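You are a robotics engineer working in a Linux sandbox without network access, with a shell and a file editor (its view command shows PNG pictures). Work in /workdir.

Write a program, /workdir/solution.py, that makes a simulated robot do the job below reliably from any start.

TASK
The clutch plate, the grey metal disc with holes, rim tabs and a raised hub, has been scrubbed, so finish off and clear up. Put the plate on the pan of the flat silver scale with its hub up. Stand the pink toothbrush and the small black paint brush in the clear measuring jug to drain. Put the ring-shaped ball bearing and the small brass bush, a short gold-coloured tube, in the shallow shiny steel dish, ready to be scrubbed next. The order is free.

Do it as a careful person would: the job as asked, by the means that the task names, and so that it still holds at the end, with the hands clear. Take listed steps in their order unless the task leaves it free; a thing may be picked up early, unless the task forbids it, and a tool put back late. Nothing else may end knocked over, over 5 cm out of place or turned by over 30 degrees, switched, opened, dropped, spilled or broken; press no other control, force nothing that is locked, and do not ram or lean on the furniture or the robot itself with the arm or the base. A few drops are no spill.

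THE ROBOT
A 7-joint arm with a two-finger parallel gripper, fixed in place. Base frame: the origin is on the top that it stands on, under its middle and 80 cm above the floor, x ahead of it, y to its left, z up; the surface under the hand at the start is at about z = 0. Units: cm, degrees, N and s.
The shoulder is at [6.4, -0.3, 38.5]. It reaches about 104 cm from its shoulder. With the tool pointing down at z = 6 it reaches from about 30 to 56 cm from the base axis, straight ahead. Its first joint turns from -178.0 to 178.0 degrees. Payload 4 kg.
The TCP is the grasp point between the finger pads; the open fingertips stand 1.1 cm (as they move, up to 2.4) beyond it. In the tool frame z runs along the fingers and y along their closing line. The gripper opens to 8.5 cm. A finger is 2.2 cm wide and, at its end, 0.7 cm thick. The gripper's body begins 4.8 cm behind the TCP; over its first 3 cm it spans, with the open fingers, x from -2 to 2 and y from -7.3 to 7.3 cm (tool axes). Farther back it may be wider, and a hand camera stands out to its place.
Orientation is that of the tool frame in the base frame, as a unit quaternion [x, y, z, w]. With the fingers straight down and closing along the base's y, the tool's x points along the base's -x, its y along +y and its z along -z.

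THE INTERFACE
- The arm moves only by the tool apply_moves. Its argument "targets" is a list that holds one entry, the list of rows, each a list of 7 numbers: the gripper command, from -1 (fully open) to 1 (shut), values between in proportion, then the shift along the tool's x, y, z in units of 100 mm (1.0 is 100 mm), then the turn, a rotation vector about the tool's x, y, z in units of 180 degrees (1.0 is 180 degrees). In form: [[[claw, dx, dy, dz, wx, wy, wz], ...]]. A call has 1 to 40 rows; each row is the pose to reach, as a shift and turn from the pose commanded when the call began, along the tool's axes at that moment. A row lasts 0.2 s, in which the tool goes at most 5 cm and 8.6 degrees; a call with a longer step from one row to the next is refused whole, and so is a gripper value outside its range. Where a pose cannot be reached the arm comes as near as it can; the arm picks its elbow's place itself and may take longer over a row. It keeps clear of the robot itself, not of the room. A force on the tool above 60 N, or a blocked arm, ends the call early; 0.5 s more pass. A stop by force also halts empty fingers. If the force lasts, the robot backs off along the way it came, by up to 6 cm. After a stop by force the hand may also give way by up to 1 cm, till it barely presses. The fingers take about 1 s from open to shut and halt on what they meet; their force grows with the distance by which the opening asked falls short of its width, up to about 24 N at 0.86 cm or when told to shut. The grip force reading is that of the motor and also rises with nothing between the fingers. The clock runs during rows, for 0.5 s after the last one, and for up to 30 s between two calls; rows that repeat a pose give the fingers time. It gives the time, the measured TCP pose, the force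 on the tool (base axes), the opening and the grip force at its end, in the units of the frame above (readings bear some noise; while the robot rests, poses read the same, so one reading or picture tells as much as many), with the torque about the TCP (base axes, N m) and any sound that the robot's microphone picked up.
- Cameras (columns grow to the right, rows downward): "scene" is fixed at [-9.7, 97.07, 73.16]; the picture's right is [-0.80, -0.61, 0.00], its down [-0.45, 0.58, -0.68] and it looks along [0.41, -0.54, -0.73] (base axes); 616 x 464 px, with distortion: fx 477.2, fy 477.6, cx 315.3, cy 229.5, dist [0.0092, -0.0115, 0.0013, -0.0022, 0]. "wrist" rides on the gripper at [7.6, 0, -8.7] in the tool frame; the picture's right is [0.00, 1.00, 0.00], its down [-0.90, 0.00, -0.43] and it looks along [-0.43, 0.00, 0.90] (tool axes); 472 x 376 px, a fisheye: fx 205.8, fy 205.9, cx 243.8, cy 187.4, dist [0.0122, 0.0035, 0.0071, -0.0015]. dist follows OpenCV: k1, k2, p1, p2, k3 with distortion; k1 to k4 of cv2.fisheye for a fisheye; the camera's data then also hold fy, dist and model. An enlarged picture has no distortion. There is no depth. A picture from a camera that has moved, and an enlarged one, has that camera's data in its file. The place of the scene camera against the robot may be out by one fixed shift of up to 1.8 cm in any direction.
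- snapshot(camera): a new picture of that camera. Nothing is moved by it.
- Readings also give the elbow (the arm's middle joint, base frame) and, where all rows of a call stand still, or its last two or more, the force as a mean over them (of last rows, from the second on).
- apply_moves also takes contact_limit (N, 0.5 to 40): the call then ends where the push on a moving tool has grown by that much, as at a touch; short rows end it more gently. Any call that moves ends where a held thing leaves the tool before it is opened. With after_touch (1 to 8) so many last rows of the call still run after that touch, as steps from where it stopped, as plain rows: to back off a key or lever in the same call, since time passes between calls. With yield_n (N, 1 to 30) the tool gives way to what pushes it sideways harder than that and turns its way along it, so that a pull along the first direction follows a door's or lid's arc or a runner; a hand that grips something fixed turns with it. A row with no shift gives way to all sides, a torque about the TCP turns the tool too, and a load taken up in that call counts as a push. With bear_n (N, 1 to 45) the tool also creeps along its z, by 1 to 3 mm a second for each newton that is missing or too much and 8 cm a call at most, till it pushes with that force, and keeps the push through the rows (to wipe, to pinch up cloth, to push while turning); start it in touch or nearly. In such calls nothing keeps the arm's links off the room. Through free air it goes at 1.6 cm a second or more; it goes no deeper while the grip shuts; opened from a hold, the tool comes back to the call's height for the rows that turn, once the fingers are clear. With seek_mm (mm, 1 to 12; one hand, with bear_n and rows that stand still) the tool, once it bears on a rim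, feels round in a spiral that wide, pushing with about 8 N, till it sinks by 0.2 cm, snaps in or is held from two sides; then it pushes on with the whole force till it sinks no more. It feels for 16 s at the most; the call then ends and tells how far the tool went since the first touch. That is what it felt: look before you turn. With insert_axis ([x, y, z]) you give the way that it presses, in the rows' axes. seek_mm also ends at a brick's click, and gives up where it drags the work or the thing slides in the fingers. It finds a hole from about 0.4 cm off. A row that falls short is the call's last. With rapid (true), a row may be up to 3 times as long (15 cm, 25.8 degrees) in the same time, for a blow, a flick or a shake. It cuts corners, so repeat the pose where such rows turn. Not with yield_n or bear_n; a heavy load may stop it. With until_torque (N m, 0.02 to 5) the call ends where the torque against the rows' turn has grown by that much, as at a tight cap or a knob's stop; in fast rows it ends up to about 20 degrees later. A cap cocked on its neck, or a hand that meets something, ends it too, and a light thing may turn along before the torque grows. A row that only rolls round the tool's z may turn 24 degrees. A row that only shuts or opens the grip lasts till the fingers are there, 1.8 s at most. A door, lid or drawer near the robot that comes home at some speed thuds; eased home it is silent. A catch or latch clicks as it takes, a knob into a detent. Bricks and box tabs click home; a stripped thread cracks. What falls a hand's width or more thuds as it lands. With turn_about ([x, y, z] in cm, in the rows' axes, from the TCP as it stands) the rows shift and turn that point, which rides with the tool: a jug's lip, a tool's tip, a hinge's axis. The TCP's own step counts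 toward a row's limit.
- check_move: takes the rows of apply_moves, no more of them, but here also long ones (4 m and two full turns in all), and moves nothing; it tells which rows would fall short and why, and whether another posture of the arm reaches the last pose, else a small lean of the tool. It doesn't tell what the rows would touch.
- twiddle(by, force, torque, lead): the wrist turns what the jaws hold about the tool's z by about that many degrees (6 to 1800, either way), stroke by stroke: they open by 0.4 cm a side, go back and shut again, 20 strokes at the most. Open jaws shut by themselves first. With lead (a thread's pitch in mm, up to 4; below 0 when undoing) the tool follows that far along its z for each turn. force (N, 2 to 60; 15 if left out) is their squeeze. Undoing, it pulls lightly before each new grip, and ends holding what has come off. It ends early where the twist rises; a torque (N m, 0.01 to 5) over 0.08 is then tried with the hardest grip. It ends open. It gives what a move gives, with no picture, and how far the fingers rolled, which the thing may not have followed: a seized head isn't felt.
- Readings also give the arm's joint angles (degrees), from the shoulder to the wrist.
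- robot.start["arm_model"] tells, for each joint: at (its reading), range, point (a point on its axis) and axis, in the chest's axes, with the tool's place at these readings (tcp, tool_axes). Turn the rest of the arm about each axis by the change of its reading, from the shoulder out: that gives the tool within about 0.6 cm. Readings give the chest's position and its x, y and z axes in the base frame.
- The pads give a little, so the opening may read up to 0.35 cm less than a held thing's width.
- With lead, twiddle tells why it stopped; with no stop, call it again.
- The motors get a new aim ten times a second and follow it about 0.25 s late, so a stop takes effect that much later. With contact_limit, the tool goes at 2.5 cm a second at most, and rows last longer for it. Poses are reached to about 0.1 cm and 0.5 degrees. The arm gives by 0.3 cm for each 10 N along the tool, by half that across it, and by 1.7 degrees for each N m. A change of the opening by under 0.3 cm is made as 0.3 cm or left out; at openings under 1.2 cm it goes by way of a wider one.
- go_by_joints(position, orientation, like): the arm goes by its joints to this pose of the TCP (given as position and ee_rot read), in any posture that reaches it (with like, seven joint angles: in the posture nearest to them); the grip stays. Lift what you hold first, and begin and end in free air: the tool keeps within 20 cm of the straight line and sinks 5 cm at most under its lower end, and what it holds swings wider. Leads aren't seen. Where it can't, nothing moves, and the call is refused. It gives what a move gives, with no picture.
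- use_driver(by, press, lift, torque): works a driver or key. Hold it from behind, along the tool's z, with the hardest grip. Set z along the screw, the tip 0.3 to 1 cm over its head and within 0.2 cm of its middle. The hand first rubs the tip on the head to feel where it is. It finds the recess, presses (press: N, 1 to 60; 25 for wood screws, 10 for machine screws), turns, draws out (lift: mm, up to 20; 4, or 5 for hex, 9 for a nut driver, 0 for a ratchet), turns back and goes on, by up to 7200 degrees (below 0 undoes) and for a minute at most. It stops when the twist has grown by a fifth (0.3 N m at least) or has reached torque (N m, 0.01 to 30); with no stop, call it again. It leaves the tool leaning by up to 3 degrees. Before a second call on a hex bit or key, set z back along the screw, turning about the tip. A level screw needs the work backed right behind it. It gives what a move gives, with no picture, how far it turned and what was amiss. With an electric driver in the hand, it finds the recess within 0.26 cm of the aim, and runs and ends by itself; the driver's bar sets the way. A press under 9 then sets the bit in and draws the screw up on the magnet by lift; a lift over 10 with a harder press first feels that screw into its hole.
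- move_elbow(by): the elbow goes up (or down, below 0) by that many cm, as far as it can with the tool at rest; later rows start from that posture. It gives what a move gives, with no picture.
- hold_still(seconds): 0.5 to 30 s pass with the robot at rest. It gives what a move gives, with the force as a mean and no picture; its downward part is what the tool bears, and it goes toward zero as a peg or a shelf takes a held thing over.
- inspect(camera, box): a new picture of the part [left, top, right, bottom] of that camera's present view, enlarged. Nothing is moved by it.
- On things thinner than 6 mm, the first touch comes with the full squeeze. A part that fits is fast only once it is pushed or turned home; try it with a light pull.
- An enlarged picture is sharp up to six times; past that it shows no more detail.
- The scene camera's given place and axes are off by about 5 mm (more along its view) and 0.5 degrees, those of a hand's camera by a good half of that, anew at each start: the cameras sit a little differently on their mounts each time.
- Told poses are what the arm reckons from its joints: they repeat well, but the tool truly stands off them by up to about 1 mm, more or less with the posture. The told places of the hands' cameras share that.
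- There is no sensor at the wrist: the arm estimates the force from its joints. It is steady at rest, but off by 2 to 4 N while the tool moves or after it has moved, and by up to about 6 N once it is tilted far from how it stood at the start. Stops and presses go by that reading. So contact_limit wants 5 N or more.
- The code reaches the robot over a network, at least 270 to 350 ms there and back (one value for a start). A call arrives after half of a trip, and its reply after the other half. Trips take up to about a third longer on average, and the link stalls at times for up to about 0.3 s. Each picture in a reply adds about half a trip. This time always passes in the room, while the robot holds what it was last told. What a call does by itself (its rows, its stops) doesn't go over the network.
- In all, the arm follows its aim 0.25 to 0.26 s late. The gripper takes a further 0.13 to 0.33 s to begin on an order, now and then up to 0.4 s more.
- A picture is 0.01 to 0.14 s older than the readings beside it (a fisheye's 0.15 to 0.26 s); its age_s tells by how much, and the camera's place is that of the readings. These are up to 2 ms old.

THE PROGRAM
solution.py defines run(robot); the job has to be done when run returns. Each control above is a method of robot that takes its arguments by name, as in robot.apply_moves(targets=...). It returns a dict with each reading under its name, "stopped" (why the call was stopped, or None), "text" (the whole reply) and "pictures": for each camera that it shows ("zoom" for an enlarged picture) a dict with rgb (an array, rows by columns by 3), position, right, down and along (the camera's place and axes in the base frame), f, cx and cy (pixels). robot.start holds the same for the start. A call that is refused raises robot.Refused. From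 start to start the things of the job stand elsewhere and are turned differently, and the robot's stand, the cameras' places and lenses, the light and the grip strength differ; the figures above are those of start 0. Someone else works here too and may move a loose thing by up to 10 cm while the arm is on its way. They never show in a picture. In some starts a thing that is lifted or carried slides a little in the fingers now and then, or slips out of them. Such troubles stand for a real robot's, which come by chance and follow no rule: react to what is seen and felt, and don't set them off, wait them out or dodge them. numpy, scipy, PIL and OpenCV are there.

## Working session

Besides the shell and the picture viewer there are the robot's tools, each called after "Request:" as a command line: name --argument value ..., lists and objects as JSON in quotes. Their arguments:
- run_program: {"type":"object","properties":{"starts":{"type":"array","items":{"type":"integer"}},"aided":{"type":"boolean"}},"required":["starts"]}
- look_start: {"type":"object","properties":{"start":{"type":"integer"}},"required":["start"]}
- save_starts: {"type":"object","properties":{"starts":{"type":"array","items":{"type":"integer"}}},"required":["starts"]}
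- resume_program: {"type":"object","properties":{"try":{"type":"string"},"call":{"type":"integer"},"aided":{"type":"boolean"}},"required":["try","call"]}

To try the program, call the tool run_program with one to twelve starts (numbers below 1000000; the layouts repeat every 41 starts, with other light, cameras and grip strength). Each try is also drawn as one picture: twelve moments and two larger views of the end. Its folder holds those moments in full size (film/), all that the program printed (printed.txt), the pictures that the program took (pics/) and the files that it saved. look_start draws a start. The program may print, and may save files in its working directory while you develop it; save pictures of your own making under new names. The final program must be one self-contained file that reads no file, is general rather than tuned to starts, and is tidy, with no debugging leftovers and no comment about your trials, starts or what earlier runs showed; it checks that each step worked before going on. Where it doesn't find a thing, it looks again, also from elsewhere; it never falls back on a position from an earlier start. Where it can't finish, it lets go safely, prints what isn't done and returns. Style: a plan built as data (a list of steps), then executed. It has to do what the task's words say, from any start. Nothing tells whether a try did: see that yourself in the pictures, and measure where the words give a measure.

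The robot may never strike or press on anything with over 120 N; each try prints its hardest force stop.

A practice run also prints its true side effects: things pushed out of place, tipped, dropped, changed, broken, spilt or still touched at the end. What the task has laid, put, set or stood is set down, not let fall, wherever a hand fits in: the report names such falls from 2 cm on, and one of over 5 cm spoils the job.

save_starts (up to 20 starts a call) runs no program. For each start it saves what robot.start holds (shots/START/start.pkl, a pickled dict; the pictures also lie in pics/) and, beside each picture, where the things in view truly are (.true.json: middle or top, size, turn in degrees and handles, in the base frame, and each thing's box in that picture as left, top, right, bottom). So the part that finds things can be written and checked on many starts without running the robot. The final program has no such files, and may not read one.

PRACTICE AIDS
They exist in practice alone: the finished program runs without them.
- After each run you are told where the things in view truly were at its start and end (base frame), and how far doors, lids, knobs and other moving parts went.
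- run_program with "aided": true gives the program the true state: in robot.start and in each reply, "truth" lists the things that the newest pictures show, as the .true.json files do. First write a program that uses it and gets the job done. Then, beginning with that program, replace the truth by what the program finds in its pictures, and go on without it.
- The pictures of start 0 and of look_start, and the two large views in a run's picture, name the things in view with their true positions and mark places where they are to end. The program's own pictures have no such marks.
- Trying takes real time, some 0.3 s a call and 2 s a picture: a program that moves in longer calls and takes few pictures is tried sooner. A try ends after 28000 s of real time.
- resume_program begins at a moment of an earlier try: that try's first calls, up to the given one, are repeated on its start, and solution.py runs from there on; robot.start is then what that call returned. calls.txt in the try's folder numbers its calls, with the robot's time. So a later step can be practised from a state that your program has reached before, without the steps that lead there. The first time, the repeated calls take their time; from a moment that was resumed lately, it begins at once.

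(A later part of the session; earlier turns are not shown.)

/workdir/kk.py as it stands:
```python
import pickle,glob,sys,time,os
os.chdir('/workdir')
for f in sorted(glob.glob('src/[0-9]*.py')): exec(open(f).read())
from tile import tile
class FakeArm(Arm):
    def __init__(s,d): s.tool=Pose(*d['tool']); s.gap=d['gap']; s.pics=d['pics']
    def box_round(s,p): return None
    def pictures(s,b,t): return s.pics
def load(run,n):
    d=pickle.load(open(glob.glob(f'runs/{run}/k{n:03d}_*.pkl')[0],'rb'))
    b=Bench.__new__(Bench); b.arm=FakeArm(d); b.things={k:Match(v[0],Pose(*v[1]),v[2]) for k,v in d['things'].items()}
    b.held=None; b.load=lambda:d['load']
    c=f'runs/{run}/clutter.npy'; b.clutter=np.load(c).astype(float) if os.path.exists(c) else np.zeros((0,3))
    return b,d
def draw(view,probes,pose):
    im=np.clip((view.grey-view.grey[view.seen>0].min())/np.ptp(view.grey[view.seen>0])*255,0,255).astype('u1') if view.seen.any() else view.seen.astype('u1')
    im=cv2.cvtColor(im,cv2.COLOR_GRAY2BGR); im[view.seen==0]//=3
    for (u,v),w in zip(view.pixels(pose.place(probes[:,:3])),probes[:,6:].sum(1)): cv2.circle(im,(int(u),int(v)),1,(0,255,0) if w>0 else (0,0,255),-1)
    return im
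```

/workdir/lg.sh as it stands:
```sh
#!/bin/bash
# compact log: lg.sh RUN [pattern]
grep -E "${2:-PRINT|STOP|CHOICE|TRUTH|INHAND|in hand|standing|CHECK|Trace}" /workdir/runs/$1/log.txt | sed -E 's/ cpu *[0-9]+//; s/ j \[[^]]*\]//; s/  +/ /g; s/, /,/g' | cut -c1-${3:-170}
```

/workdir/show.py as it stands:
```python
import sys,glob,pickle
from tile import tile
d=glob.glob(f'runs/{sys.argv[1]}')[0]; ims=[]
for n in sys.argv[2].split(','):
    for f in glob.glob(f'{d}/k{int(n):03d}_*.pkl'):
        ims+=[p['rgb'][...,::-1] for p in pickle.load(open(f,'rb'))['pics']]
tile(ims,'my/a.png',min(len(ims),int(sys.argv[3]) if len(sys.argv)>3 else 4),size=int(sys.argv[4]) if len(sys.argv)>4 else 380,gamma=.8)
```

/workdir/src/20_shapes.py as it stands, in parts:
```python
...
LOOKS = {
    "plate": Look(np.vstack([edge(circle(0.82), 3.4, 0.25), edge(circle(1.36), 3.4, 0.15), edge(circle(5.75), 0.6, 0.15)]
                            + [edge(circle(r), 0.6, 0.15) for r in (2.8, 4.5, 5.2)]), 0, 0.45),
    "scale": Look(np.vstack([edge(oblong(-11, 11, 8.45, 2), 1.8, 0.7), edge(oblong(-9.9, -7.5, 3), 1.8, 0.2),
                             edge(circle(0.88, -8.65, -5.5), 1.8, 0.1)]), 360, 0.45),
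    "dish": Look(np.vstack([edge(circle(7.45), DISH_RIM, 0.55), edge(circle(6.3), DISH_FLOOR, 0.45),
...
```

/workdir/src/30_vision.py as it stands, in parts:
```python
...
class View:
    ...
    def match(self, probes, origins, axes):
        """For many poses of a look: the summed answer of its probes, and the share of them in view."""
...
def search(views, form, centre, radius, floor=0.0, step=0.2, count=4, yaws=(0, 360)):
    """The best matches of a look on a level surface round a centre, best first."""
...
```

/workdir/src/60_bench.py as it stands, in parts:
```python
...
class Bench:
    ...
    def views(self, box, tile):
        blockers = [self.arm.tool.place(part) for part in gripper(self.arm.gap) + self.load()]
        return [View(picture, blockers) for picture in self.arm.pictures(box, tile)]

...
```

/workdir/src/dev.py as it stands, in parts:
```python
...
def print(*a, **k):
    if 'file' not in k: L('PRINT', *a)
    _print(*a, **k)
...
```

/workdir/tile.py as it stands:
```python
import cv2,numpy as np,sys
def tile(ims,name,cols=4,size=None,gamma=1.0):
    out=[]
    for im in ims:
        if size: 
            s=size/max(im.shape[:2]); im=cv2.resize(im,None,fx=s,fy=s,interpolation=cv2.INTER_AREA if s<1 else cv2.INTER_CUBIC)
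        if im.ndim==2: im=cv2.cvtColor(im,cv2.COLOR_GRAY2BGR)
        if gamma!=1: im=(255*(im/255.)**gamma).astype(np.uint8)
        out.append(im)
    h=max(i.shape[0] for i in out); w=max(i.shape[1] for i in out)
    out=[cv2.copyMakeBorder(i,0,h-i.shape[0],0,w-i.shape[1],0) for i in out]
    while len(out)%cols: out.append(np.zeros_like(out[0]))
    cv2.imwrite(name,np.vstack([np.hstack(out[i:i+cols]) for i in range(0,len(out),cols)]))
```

```bash
cd /workdir && for s in 0 8; do echo == $s; ./lg.sh 012_start$s "PRINT|STOP|CHOICE|TRUTH|INHAND|in hand|standing|Trace" | sed -E 's/ Fz [-0-9.]+//; s/INHAND//' | head -62; done
```

```text
== 0
[ 78 132s] CHOICE bush final cost 0.35 tilt 10 at [-0.2,0.0,2.7] width 1.6
[ 87 156s] move 4 [32.0,50.6,5.2] gap 1.61 23N  [0.21,0.02,-0.04] tilt 0/0
[ 89 162s] move 18 [16.6,71.1,8.4] gap 1.61 24N  [0.21,0.02,-0.02] tilt 0/0
[ 94 166s] move 3 [16.8,71.2,8.4] gap 1.61 23N  [0.15,0.06,-0.04] tilt 0/0
[ 95 168s] move 7cl [16.8,71.2,6.0] gap 1.61 24N  [0.25,-0.02,-0.04] tilt 0/0
[ 96 171s] move 10cl [16.8,71.2,4.2] gap 1.61 24N  [0.2,0.05,-0.06] tilt 0/0
[ 97 173s] move 4 [16.8,71.2,4.1] gap 2.88 0N  [0.21,0.02,0.03] tilt 0/0
[103 181s] PRINT Done: put the brass bush in the steel dish
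[103 181s] CHOICE bearing final cost 0.00 tilt 0 at [0.0,0.0,2.2] width 5.2
[112 204s] move 4 [21.3,45.9,4.7] gap 5.15 24N  [0.17,0.04,-0.01] tilt 0/0
[114 208s] move 12 [16.4,66.1,8.0] gap 5.15 24N  [0.19,-0.01,-0.04] tilt 1/0
[119 212s] move 3 [16.3,66.1,8.0] gap 5.15 24N  [0.2,0.01,-0.0] tilt 0/0
[120 214s] move 7cl [16.3,66.1,5.5] gap 5.15 23N  [0.18,0.03,-0.02] tilt 0/0
[121 217s] move 10cl [16.3,66.2,3.6] gap 5.15 24N  [0.23,0.03,0.04] tilt 0/0
[122 219s] move 4 [16.4,66.1,3.5] gap 6.51 0N  [0.22,-0.05,0.16] tilt 0/0
[128 227s] PRINT Done: put the ball bearing in the steel dish
[128 227s] CHOICE plate final cost 0.16 tilt 10 at [-0.1,-0.2,3.5] width 3.1
[137 247s] move 4 [41.4,47.7,5.9] gap 3.08 24N  [0.25,0.04,-0.05] tilt 0/0
[139 248s] move 11 [42.2,50.9,10.0] gap 0.0 15N  [-2.99,-0.85,-6.5] tilt 0/0 STOP stopped in row 4: the held thing left the tool; the commande
[139 248s] PRINT Setback: the arm stopped short (stopped in row 4: the held thing left the tool; the commanded pose is now the measured one).
[141 252s] move 4 [42.2,50.9,10.0] gap 1.29 0N  [-3.02,-0.88,-6.52] tilt 0/0
[153 268s] CHOICE plate final cost 0.16 tilt 10 at [-0.1,-0.2,3.5] width 3.1
[162 286s] move 4 [41.2,47.6,6.0] gap 3.08 23N  [0.22,-0.01,0.11] tilt 1/0
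[164 288s] move 11 [43.0,55.0,10.0] gap 0.0 17N  [-5.77,-2.07,-6.51] tilt 0/0 STOP stopped in row 5: the held thing left the tool; the commande
[164 288s] PRINT Setback: the arm stopped short (stopped in row 5: the held thing left the tool; the commanded pose is now the measured one).
[166 292s] move 4 [43.0,55.0,10.0] gap 1.29 0N  [-5.78,-2.08,-6.5] tilt 0/0
[178 308s] CHOICE plate final cost 0.16 tilt 10 at [-0.1,-0.2,3.5] width 3.1
[187 326s] move 4 [41.7,48.7,6.0] gap 3.08 24N  [0.3,0.01,0.08] tilt 0/0
[189 330s] move 10 [44.4,64.8,7.2] gap 3.08 24N  [0.27,0.05,0.1] tilt 0/0
[194 334s] move 3 [44.4,64.8,7.4] gap 3.08 24N  [0.28,0.06,0.03] tilt 0/0
[195 337s] move 11cl [44.4,64.8,5.3] gap 3.08 24N  [0.28,0.1,-0.01] tilt 0/0
[196 339s] move 4 [44.3,64.7,5.2] gap 4.44 0N  [0.31,0.07,0.1] tilt 0/0
[205 347s] PRINT Done: put the clutch plate on the scale's pan,hub up
[205 347s] CHOICE toothbrush final cost 0.50 tilt 30 at [8.0,0.0,2.8] width 1.5
[218 376s] move 4 [39.4,33.8,5.2] gap 1.61 24N  [-0.22,0.08,-0.07] tilt 3/0
[220 381s] move 22 [23.3,16.5,35.8] gap 1.61 24N  [-0.28,0.04,-0.05] tilt 75/75
[224 381s] in hand 26 (0.92,[-0.93,-0.09,0.56,-4.69,0.38])
[225 386s] move 3 [22.9,17.1,36.5] gap 1.61 23N  [0.63,0.23,-0.1] tilt 70/75
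[226 390s] move 18cl [22.9,17.2,28.7] gap 1.56 24N  [0.57,0.23,-0.09] tilt 71/75
[227 395s] move 18cl [22.9,17.2,20.9] gap 1.56 24N  [0.6,0.17,-0.14] tilt 71/75
[228 398s] move 10cl [23.0,17.2,19.0] gap 1.56 24N  [0.67,0.19,-0.09] tilt 71/75
[229 400s] move 4 [23.0,17.2,19.0] gap 2.76 0N  [-1.44,0.76,0.4] tilt 59/75
[241 421s] standing 28 toothbrush 0.82 at [23.7,16.1,7.9] yaw 152 lean 34 | err [-0.54,0.42] yaw 0 z 8.6 tilt 59
[241 421s] PRINT Done: stand the toothbrush in the jug
[241 421s] CHOICE paint brush STAGING cost 0.22 tilt 10 at [-3.1,0.0,2.5] width 4.0
[253 445s] move 4 [62.1,47.1,5.0] gap 4.07 23N  [0.14,0.04,0.01] tilt 1/0
[255 449s] move 13 [47.6,48.7,9.0] gap 4.07 23N  [0.15,-0.0,-0.01] tilt 3/3
[256 452s] move 13 [34.6,47.0,5.1] gap 4.07 23N  [0.19,0.02,-0.06] tilt 1/0
[257 454s] move 3 [34.6,47.0,5.0] gap 4.07 23N  [0.18,0.0,-0.03] tilt 1/0
[258 457s] move 13cl [34.6,47.0,2.6] gap 4.07 23N  [0.2,-0.01,0.03] tilt 0/0
[259 459s] move 4 [34.5,47.0,2.4] gap 5.29 0N  [0.24,-0.02,0.15] tilt 0/0
[261 464s] CHOICE paint brush STAGING cost 0.17 tilt 0 at [-2.8,0.0,2.4] width 4.0
[272 489s] move 4 [33.6,47.0,4.9] gap 4.07 24N  [-0.45,0.06,0.04] tilt 1/0
[274 492s] move 9 [45.1,38.9,4.9] gap 4.07 24N  [-0.4,-0.03,0.04] tilt 0/0
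[275 493s] move 3 [45.1,38.9,4.9] gap 4.07 24N  [-0.49,-0.04,0.06] tilt 0/0
[276 497s] move 13cl [45.0,38.9,2.4] gap 4.07 23N  [-0.43,0.0,0.08] tilt 1/0
[277 499s] move 4 [45.0,38.9,2.4] gap 5.29 0N  [-0.43,0.0,0.08] tilt 0/0
[279 504s] CHOICE paint brush STAGING cost 0.01 tilt 0 at [-2.8,0.0,2.4] width 4.0
[289 521s] move 4 [44.9,38.9,4.9] gap 4.07 24N  [-0.48,0.0,0.07] tilt 1/0
[291 524s] move 7 [44.7,39.5,4.9] gap 4.07 24N  [-0.41,0.02,-0.03] tilt 0/0
[292 526s] move 3 [44.7,39.5,4.9] gap 4.07 24N  [-0.42,0.01,-0.02] tilt 0/0
[293 529s] move 13cl [44.6,39.5,2.4] gap 4.07 25N  [-0.44,0.03,0.04] tilt 0/0
== 8
[ 82 159s] CHOICE bush final cost 0.16 tilt 10 at [-0.1,-0.2,2.7] width 1.6
[ 91 185s] move 4 [16.4,42.0,5.2] gap 1.55 26N  [-0.32,0.12,0.01] tilt 1/0
[ 93 189s] move 14 [22.0,69.9,8.4] gap 0.0 18N  [-0.45,0.13,-4.31] tilt 0/0 STOP stopped in row 14: the held thing left the tool; the command
[ 93 189s] PRINT Setback: the arm stopped short (stopped in row 14: the held thing left the tool; the commanded pose is now the measured one).
[ 95 193s] move 4 [22.0,69.8,8.4] gap 1.3 0N  [-0.43,0.14,-4.32] tilt 0/0
[101 201s] PRINT Done: put the brass bush in the steel dish
[101 201s] CHOICE bearing final cost 0.00 tilt 0 at [0.0,0.0,2.2] width 5.2
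[110 223s] move 4 [27.5,46.3,4.7] gap 5.15 26N  [-0.2,0.09,-0.04] tilt 0/0
[112 227s] move 12 [21.3,65.2,7.9] gap 5.15 26N  [-0.21,0.11,-0.06] tilt 0/0
[117 231s] move 3 [21.3,64.9,8.0] gap 5.15 25N  [-0.22,0.11,-0.0] tilt 0/0
[118 233s] move 7cl [21.4,64.9,5.5] gap 5.15 25N  [-0.19,0.07,-0.02] tilt 0/0
[119 236s] move 10cl [21.2,64.9,3.7] gap 5.15 26N  [-0.14,0.05,-0.01] tilt 0/0
[120 238s] move 4 [21.2,64.9,3.5] gap 6.48 0N  [-0.23,0.05,0.13] tilt 0/0
[126 246s] PRINT Done: put the ball bearing in the steel dish
[126 246s] CHOICE plate final cost 0.16 tilt 10 at [-0.1,-0.1,3.5] width 3.1
[135 266s] move 4 [45.9,40.2,6.0] gap 3.1 26N  [-0.15,0.13,0.01] tilt 0/0
[137 270s] move 12 [44.8,59.6,7.2] gap 3.1 26N  [-0.13,0.08,-0.46] tilt 0/0
[148 280s] move 3 [44.3,59.6,7.3] gap 3.1 25N  [-0.18,0.15,-0.5] tilt 0/0
[149 283s] move 11cl [44.4,59.7,5.7] gap 3.1 26N  [-0.12,0.08,-0.42] tilt 0/0 STOP stopped in row 10: the force on the tool changed by as much 
[150 285s] move 4 [44.4,59.7,5.7] gap 4.43 0N  [-0.14,0.07,-0.42] tilt 0/0
[159 292s] PRINT Done: put the clutch plate on the scale's pan,hub up
[159 292s] CHOICE toothbrush final cost 0.46 tilt 30 at [8.0,0.0,2.8] width 1.5
[172 321s] move 4 [39.5,28.6,5.2] gap 1.58 26N  [-0.13,0.02,-0.02] tilt 3/0
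[174 326s] move 21 [28.4,8.8,35.8] gap 1.58 25N  [-0.18,-0.01,-0.1] tilt 76/75
[178 326s] in hand 19 (0.93,[-0.48,0.02,-0.58,-1.12,0.0])
[179 331s] move 3 [28.2,8.8,36.4] gap 1.58 26N  [0.23,-0.0,0.65] tilt 74/75
[180 335s] move 18cl [28.1,8.9,28.6] gap 1.58 26N  [0.24,-0.03,0.58] tilt 74/75
[181 340s] move 18cl [28.1,8.9,20.8] gap 1.55 26N  [0.3,0.05,0.66] tilt 75/75
[182 343s] move 10cl [28.1,8.9,18.9] gap 1.55 26N  [0.3,0.05,0.66] tilt 75/75
[183 345s] move 4 [28.1,8.9,18.9] gap 2.84 0N  [-1.65,-0.09,0.57] tilt 54/75
[195 367s] standing 21 toothbrush 0.86 at [28.0,9.0,7.7] yaw 133 lean 36 | err [-0.7,0.59] yaw -1 z 8.5 tilt 54
[195 367s] PRINT Done: stand the toothbrush in the jug
[195 367s] CHOICE paint brush STAGING cost 0.21 tilt 0 at [-2.8,0.0,2.4] width 4.0
[205 389s] move 4 [62.2,35.3,4.9] gap 4.1 26N  [-0.18,-0.02,0.03] tilt 0/0
[207 393s] move 12 [55.3,29.3,4.8] gap 4.07 26N  [-0.12,-0.01,-0.19] tilt 2/0
[208 394s] move 3 [55.3,29.3,4.9] gap 4.07 26N  [-0.19,-0.06,-0.19] tilt 2/0
[209 398s] move 13cl [55.2,29.2,2.4] gap 4.07 26N  [-0.13,-0.09,-0.03] tilt 1/0
[210 400s] move 4 [55.2,29.2,2.4] gap 5.29 0N  [-0.15,-0.09,-0.02] tilt 0/0
[212 405s] CHOICE paint brush STAGING cost 0.01 tilt 0 at [-2.8,0.0,2.4] width 4.0
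[222 423s] move 4 [55.0,29.3,4.9] gap 4.07 26N  [-0.11,-0.06,-0.03] tilt 1/0
[224 426s] move 7 [55.8,28.7,4.9] gap 4.07 26N  [-0.19,-0.03,0.03] tilt 1/0
[225 427s] move 3 [55.8,28.7,4.9] gap 4.07 26N  [-0.12,-0.08,0.04] tilt 1/0
[226 431s] move 13cl [55.7,28.7,2.4] gap 4.07 25N  [-0.14,-0.01,0.03] tilt 1/0
[227 433s] move 4 [55.7,28.7,2.2] gap 5.29 0N  [-0.18,-0.02,0.21] tilt 0/0
[229 438s] CHOICE paint brush STAGING cost 0.00 tilt 0 at [-2.8,-0.0,2.4] width 4.0
[239 456s] move 4 [55.7,28.7,4.9] gap 4.07 26N  [-0.21,-0.1,0.05] tilt 0/0
[241 458s] move 5 [55.7,28.7,4.9] gap 4.07 26N  [-0.19,-0.06,0.03] tilt 0/0
[242 459s] move 3 [55.7,28.7,4.9] gap 4.07 25N  [-0.19,-0.03,-0.04] tilt 0/0
[243 463s] move 13cl [55.8,28.7,2.4] gap 4.07 25N  [-0.19,-0.09,0.06] tilt 0/0
[244 465s] move 4 [55.8,28.7,2.3] gap 5.29 0N  [-0.19,-0.09,0.18] tilt 0/0
[246 469s] CHOICE paint brush STAGING cost 0.00 tilt 0 at [-2.8,-0.0,2.4] width 4.0
[256 487s] move 4 [55.8,28.8,4.9] gap 4.07 26N  [-0.09,-0.04,-0.07] tilt 1/0
[258 489s] move 5 [55.8,28.7,4.9] gap 4.07 26N  [-0.09,-0.04,-0.03] tilt 1/0
[259 491s] move 3 [55.7,28.6,4.8] gap 4.07 26N  [-0.1,-0.08,-0.05] tilt 1/0
[260 494s] move 13cl [55.7,28.7,2.4] gap 4.07 26N  [-0.07,-0.06,0.0] tilt 0/0
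[261 497s] move 4 [55.7,28.7,2.4] gap 5.29 0N  [-0.08,-0.07,0.08] tilt 0/0
[263 501s] CHOICE paint brush STAGING cost 0.00 tilt 0 at [-2.8,-0.0,2.4] width 4.0
[273 519s] move 4 [55.6,28.7,4.8] gap 4.07 26N  [-0.17,-0.03,-0.05] tilt 1/0
[275 521s] move 5 [55.7,28.7,4.9] gap 4.07 26N  [-0.18,-0.13,-0.07] tilt 1/0
[276 523s] move 3 [55.7,28.7,4.9] gap 4.07 26N  [-0.19,-0.13,-0.06] tilt 1/0
[277 526s] move 13cl [55.8,28.7,2.5] gap 4.07 26N  [-0.11,-0.07,-0.04] tilt 0/0
[278 529s] move 4 [55.8,28.7,2.5] gap 5.29 0N  [-0.13,-0.08,-0.06] tilt 0/0
```

```bash
cd /workdir && ls runs/012_start8 | grep -v '^k' | tr '\n' ' '; for s in 0 1 3 8; do ./lg.sh 012_start$s "match [0-9]+ r (1.5|12) (scale|dish|jug)" 110 | head -14 | awk '{printf "%s %s r%s %s %s; ", $(NF>0?0:0)==""?"":"", "", "", "", ""} {print}' | sed -E 's/^.*match //; s/ at .*err/ err/; s/ yaw.*//' | tr '\n' ';'; echo; done; python3 show.py 012_start3 22 2 500
```

```text
calls.txt clutter.npy film film.png log.txt pics printed.txt solution.py 1 r 12 jug 0.69 err [-0.4,0.12];5 r 1.5 dish 0.56 err [-0.21,-0.09];6 r 12 dish 0.96 err [-0.24,-0.21];9 r 1.5 dish 0.84 err [-0.26,-0.19];10 r 12 dish 0.88 err [-0.24,-0.19];13 r 12 scale 0.91 err [-0.25,-0.16];17 r 12 scale 0.91 err [-0.25,-0.14];21 r 1.5 scale 0.40 err [-0.35,-0.11];22 r 12 scale 0.91 err [-0.25,-0.14];25 r 1.5 jug 0.61 err [0.08,0.42];27 r 12 jug 0.65 err [-0.37,0.15];75 r 12 jug 0.66 err [-0.34,0.15];
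1 r 12 jug 0.65 err [0.05,0.44];5 r 1.5 dish 0.55 err [0.08,0.38];6 r 12 dish 0.88 err [-0.14,0.28];9 r 1.5 dish 0.80 err [-0.07,0.43];10 r 12 dish 0.83 err [-0.09,0.33];13 r 1.5 scale 0.41 err [-0.01,0.4];14 r 12 scale 0.85 err [-0.01,0.32];17 r 1.5 jug 0.53 err [0.28,0.16];19 r 12 jug 0.65 err [0.02,0.42];
1 r 12 jug 0.71 err [0.06,-0.21];4 r 1.5 dish 0.81 err [0.18,0.09];5 r 12 dish 0.96 err [0.11,-0.09];8 r 1.5 dish 0.79 err [0.03,0.24];9 r 12 dish 0.88 err [0.11,-0.09];12 r 1.5 scale 0.22 err [0.16,-0.16];13 r 12 scale 0.33 err [2.61,-2.64];14 r 12 scale 0.95 err [0.18,0.11];15 r 1.5 scale 0.48 err [0.08,-0.06];16 r 12 scale 0.93 err [0.16,-0.06];19 r 1.5 jug 0.64 err [-0.02,-0.31];21 r 12 jug 0.67 err [0.03,-0.21];
2 r 12 jug 0.59 err [0.08,0.02];6 r 12 dish 0.97 err [0.1,0.09];9 r 1.5 dish 0.58 err [0.13,-0.18];10 r 12 dish 0.90 err [0.1,0.09];13 r 1.5 scale 0.07 err [-0.35,-0.1];14 r 12 scale 0.53 err [-0.35,-0.2];15 r 12 scale 0.85 err [0.3,-0.07];18 r 1.5 jug 0.55 err [-0.25,0.22];20 r 12 jug 0.57 err [0.03,0.07];30 r 12 jug 0.57 err [0.05,0.04];
```

View /workdir/my/a.png

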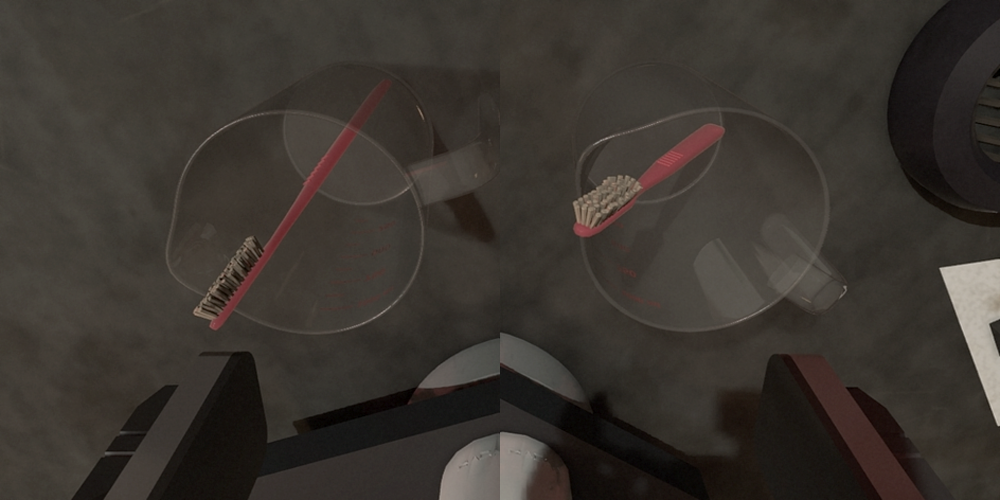

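```bash
cd /workdir && cat > t6.py <<'E'
from kk import *
ims=[]
for run,n in (('012_start8',13),('012_start8',14),('012_start3',12)):
    b,d=load(run,n); vs=b.views(None,0); P=b.things['scale'].pose if n!=14 else P
    pr=LOOKS['scale'].probes
    print(P.at,P.yaw,d['extra'],[np.round(v.match(pr,P.at[None],P.axes[None]),2).ravel().tolist() for v in vs],[round(v.step,3) for v in vs],[(round(m.score,2),m.pose.at.round(1),round(m.pose.yaw)) for m in search(vs,'scale',P.at,1.5,count=2,yaws=(P.yaw-8,P.yaw+8))])
    ims+=[draw(v,pr,P) for v in vs][:4]
tile(ims,'my/a.png',4,size=330)
E
python3 t6.py
```

```text
[43.20115654 59.72795     0.        ] -0.5 (array([43.20115654, 59.72795   ,  0.        ]), 1.5) [[0.13, 0.13], [0.03, 0.17], [0.06, 0.16], [0.0, 0.08]] [0.061, 0.062, 0.045, 0.054] [(0.07, array([42.7, 59.9,  0. ]), 1)]
[43.20115654 59.72795     0.        ] -0.5 (array([43.20115654, 59.72795   ,  0.        ]), 12) [[0.14, 0.15], [0.02, 0.13], [0.15, 0.24], [-0.01, 0.06], [0.05, 0.14], [0.01, 0.06]] [0.062, 0.116, 0.045, 0.055, 0.062, 0.117] [(0.33, array([42.7, 59.8,  0. ]), 0)]
[43.25901803 55.1148374   0.        ] 0.0 (array([43.25901803, 55.1148374 ,  0.        ]), 1.5) [[0.06, 0.13], [0.05, 0.14], [0.14, 0.18], [0.04, 0.11]] [0.051, 0.064, 0.056, 0.055] [(0.22, array([43.2, 54.8,  0. ]), 0)]
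```

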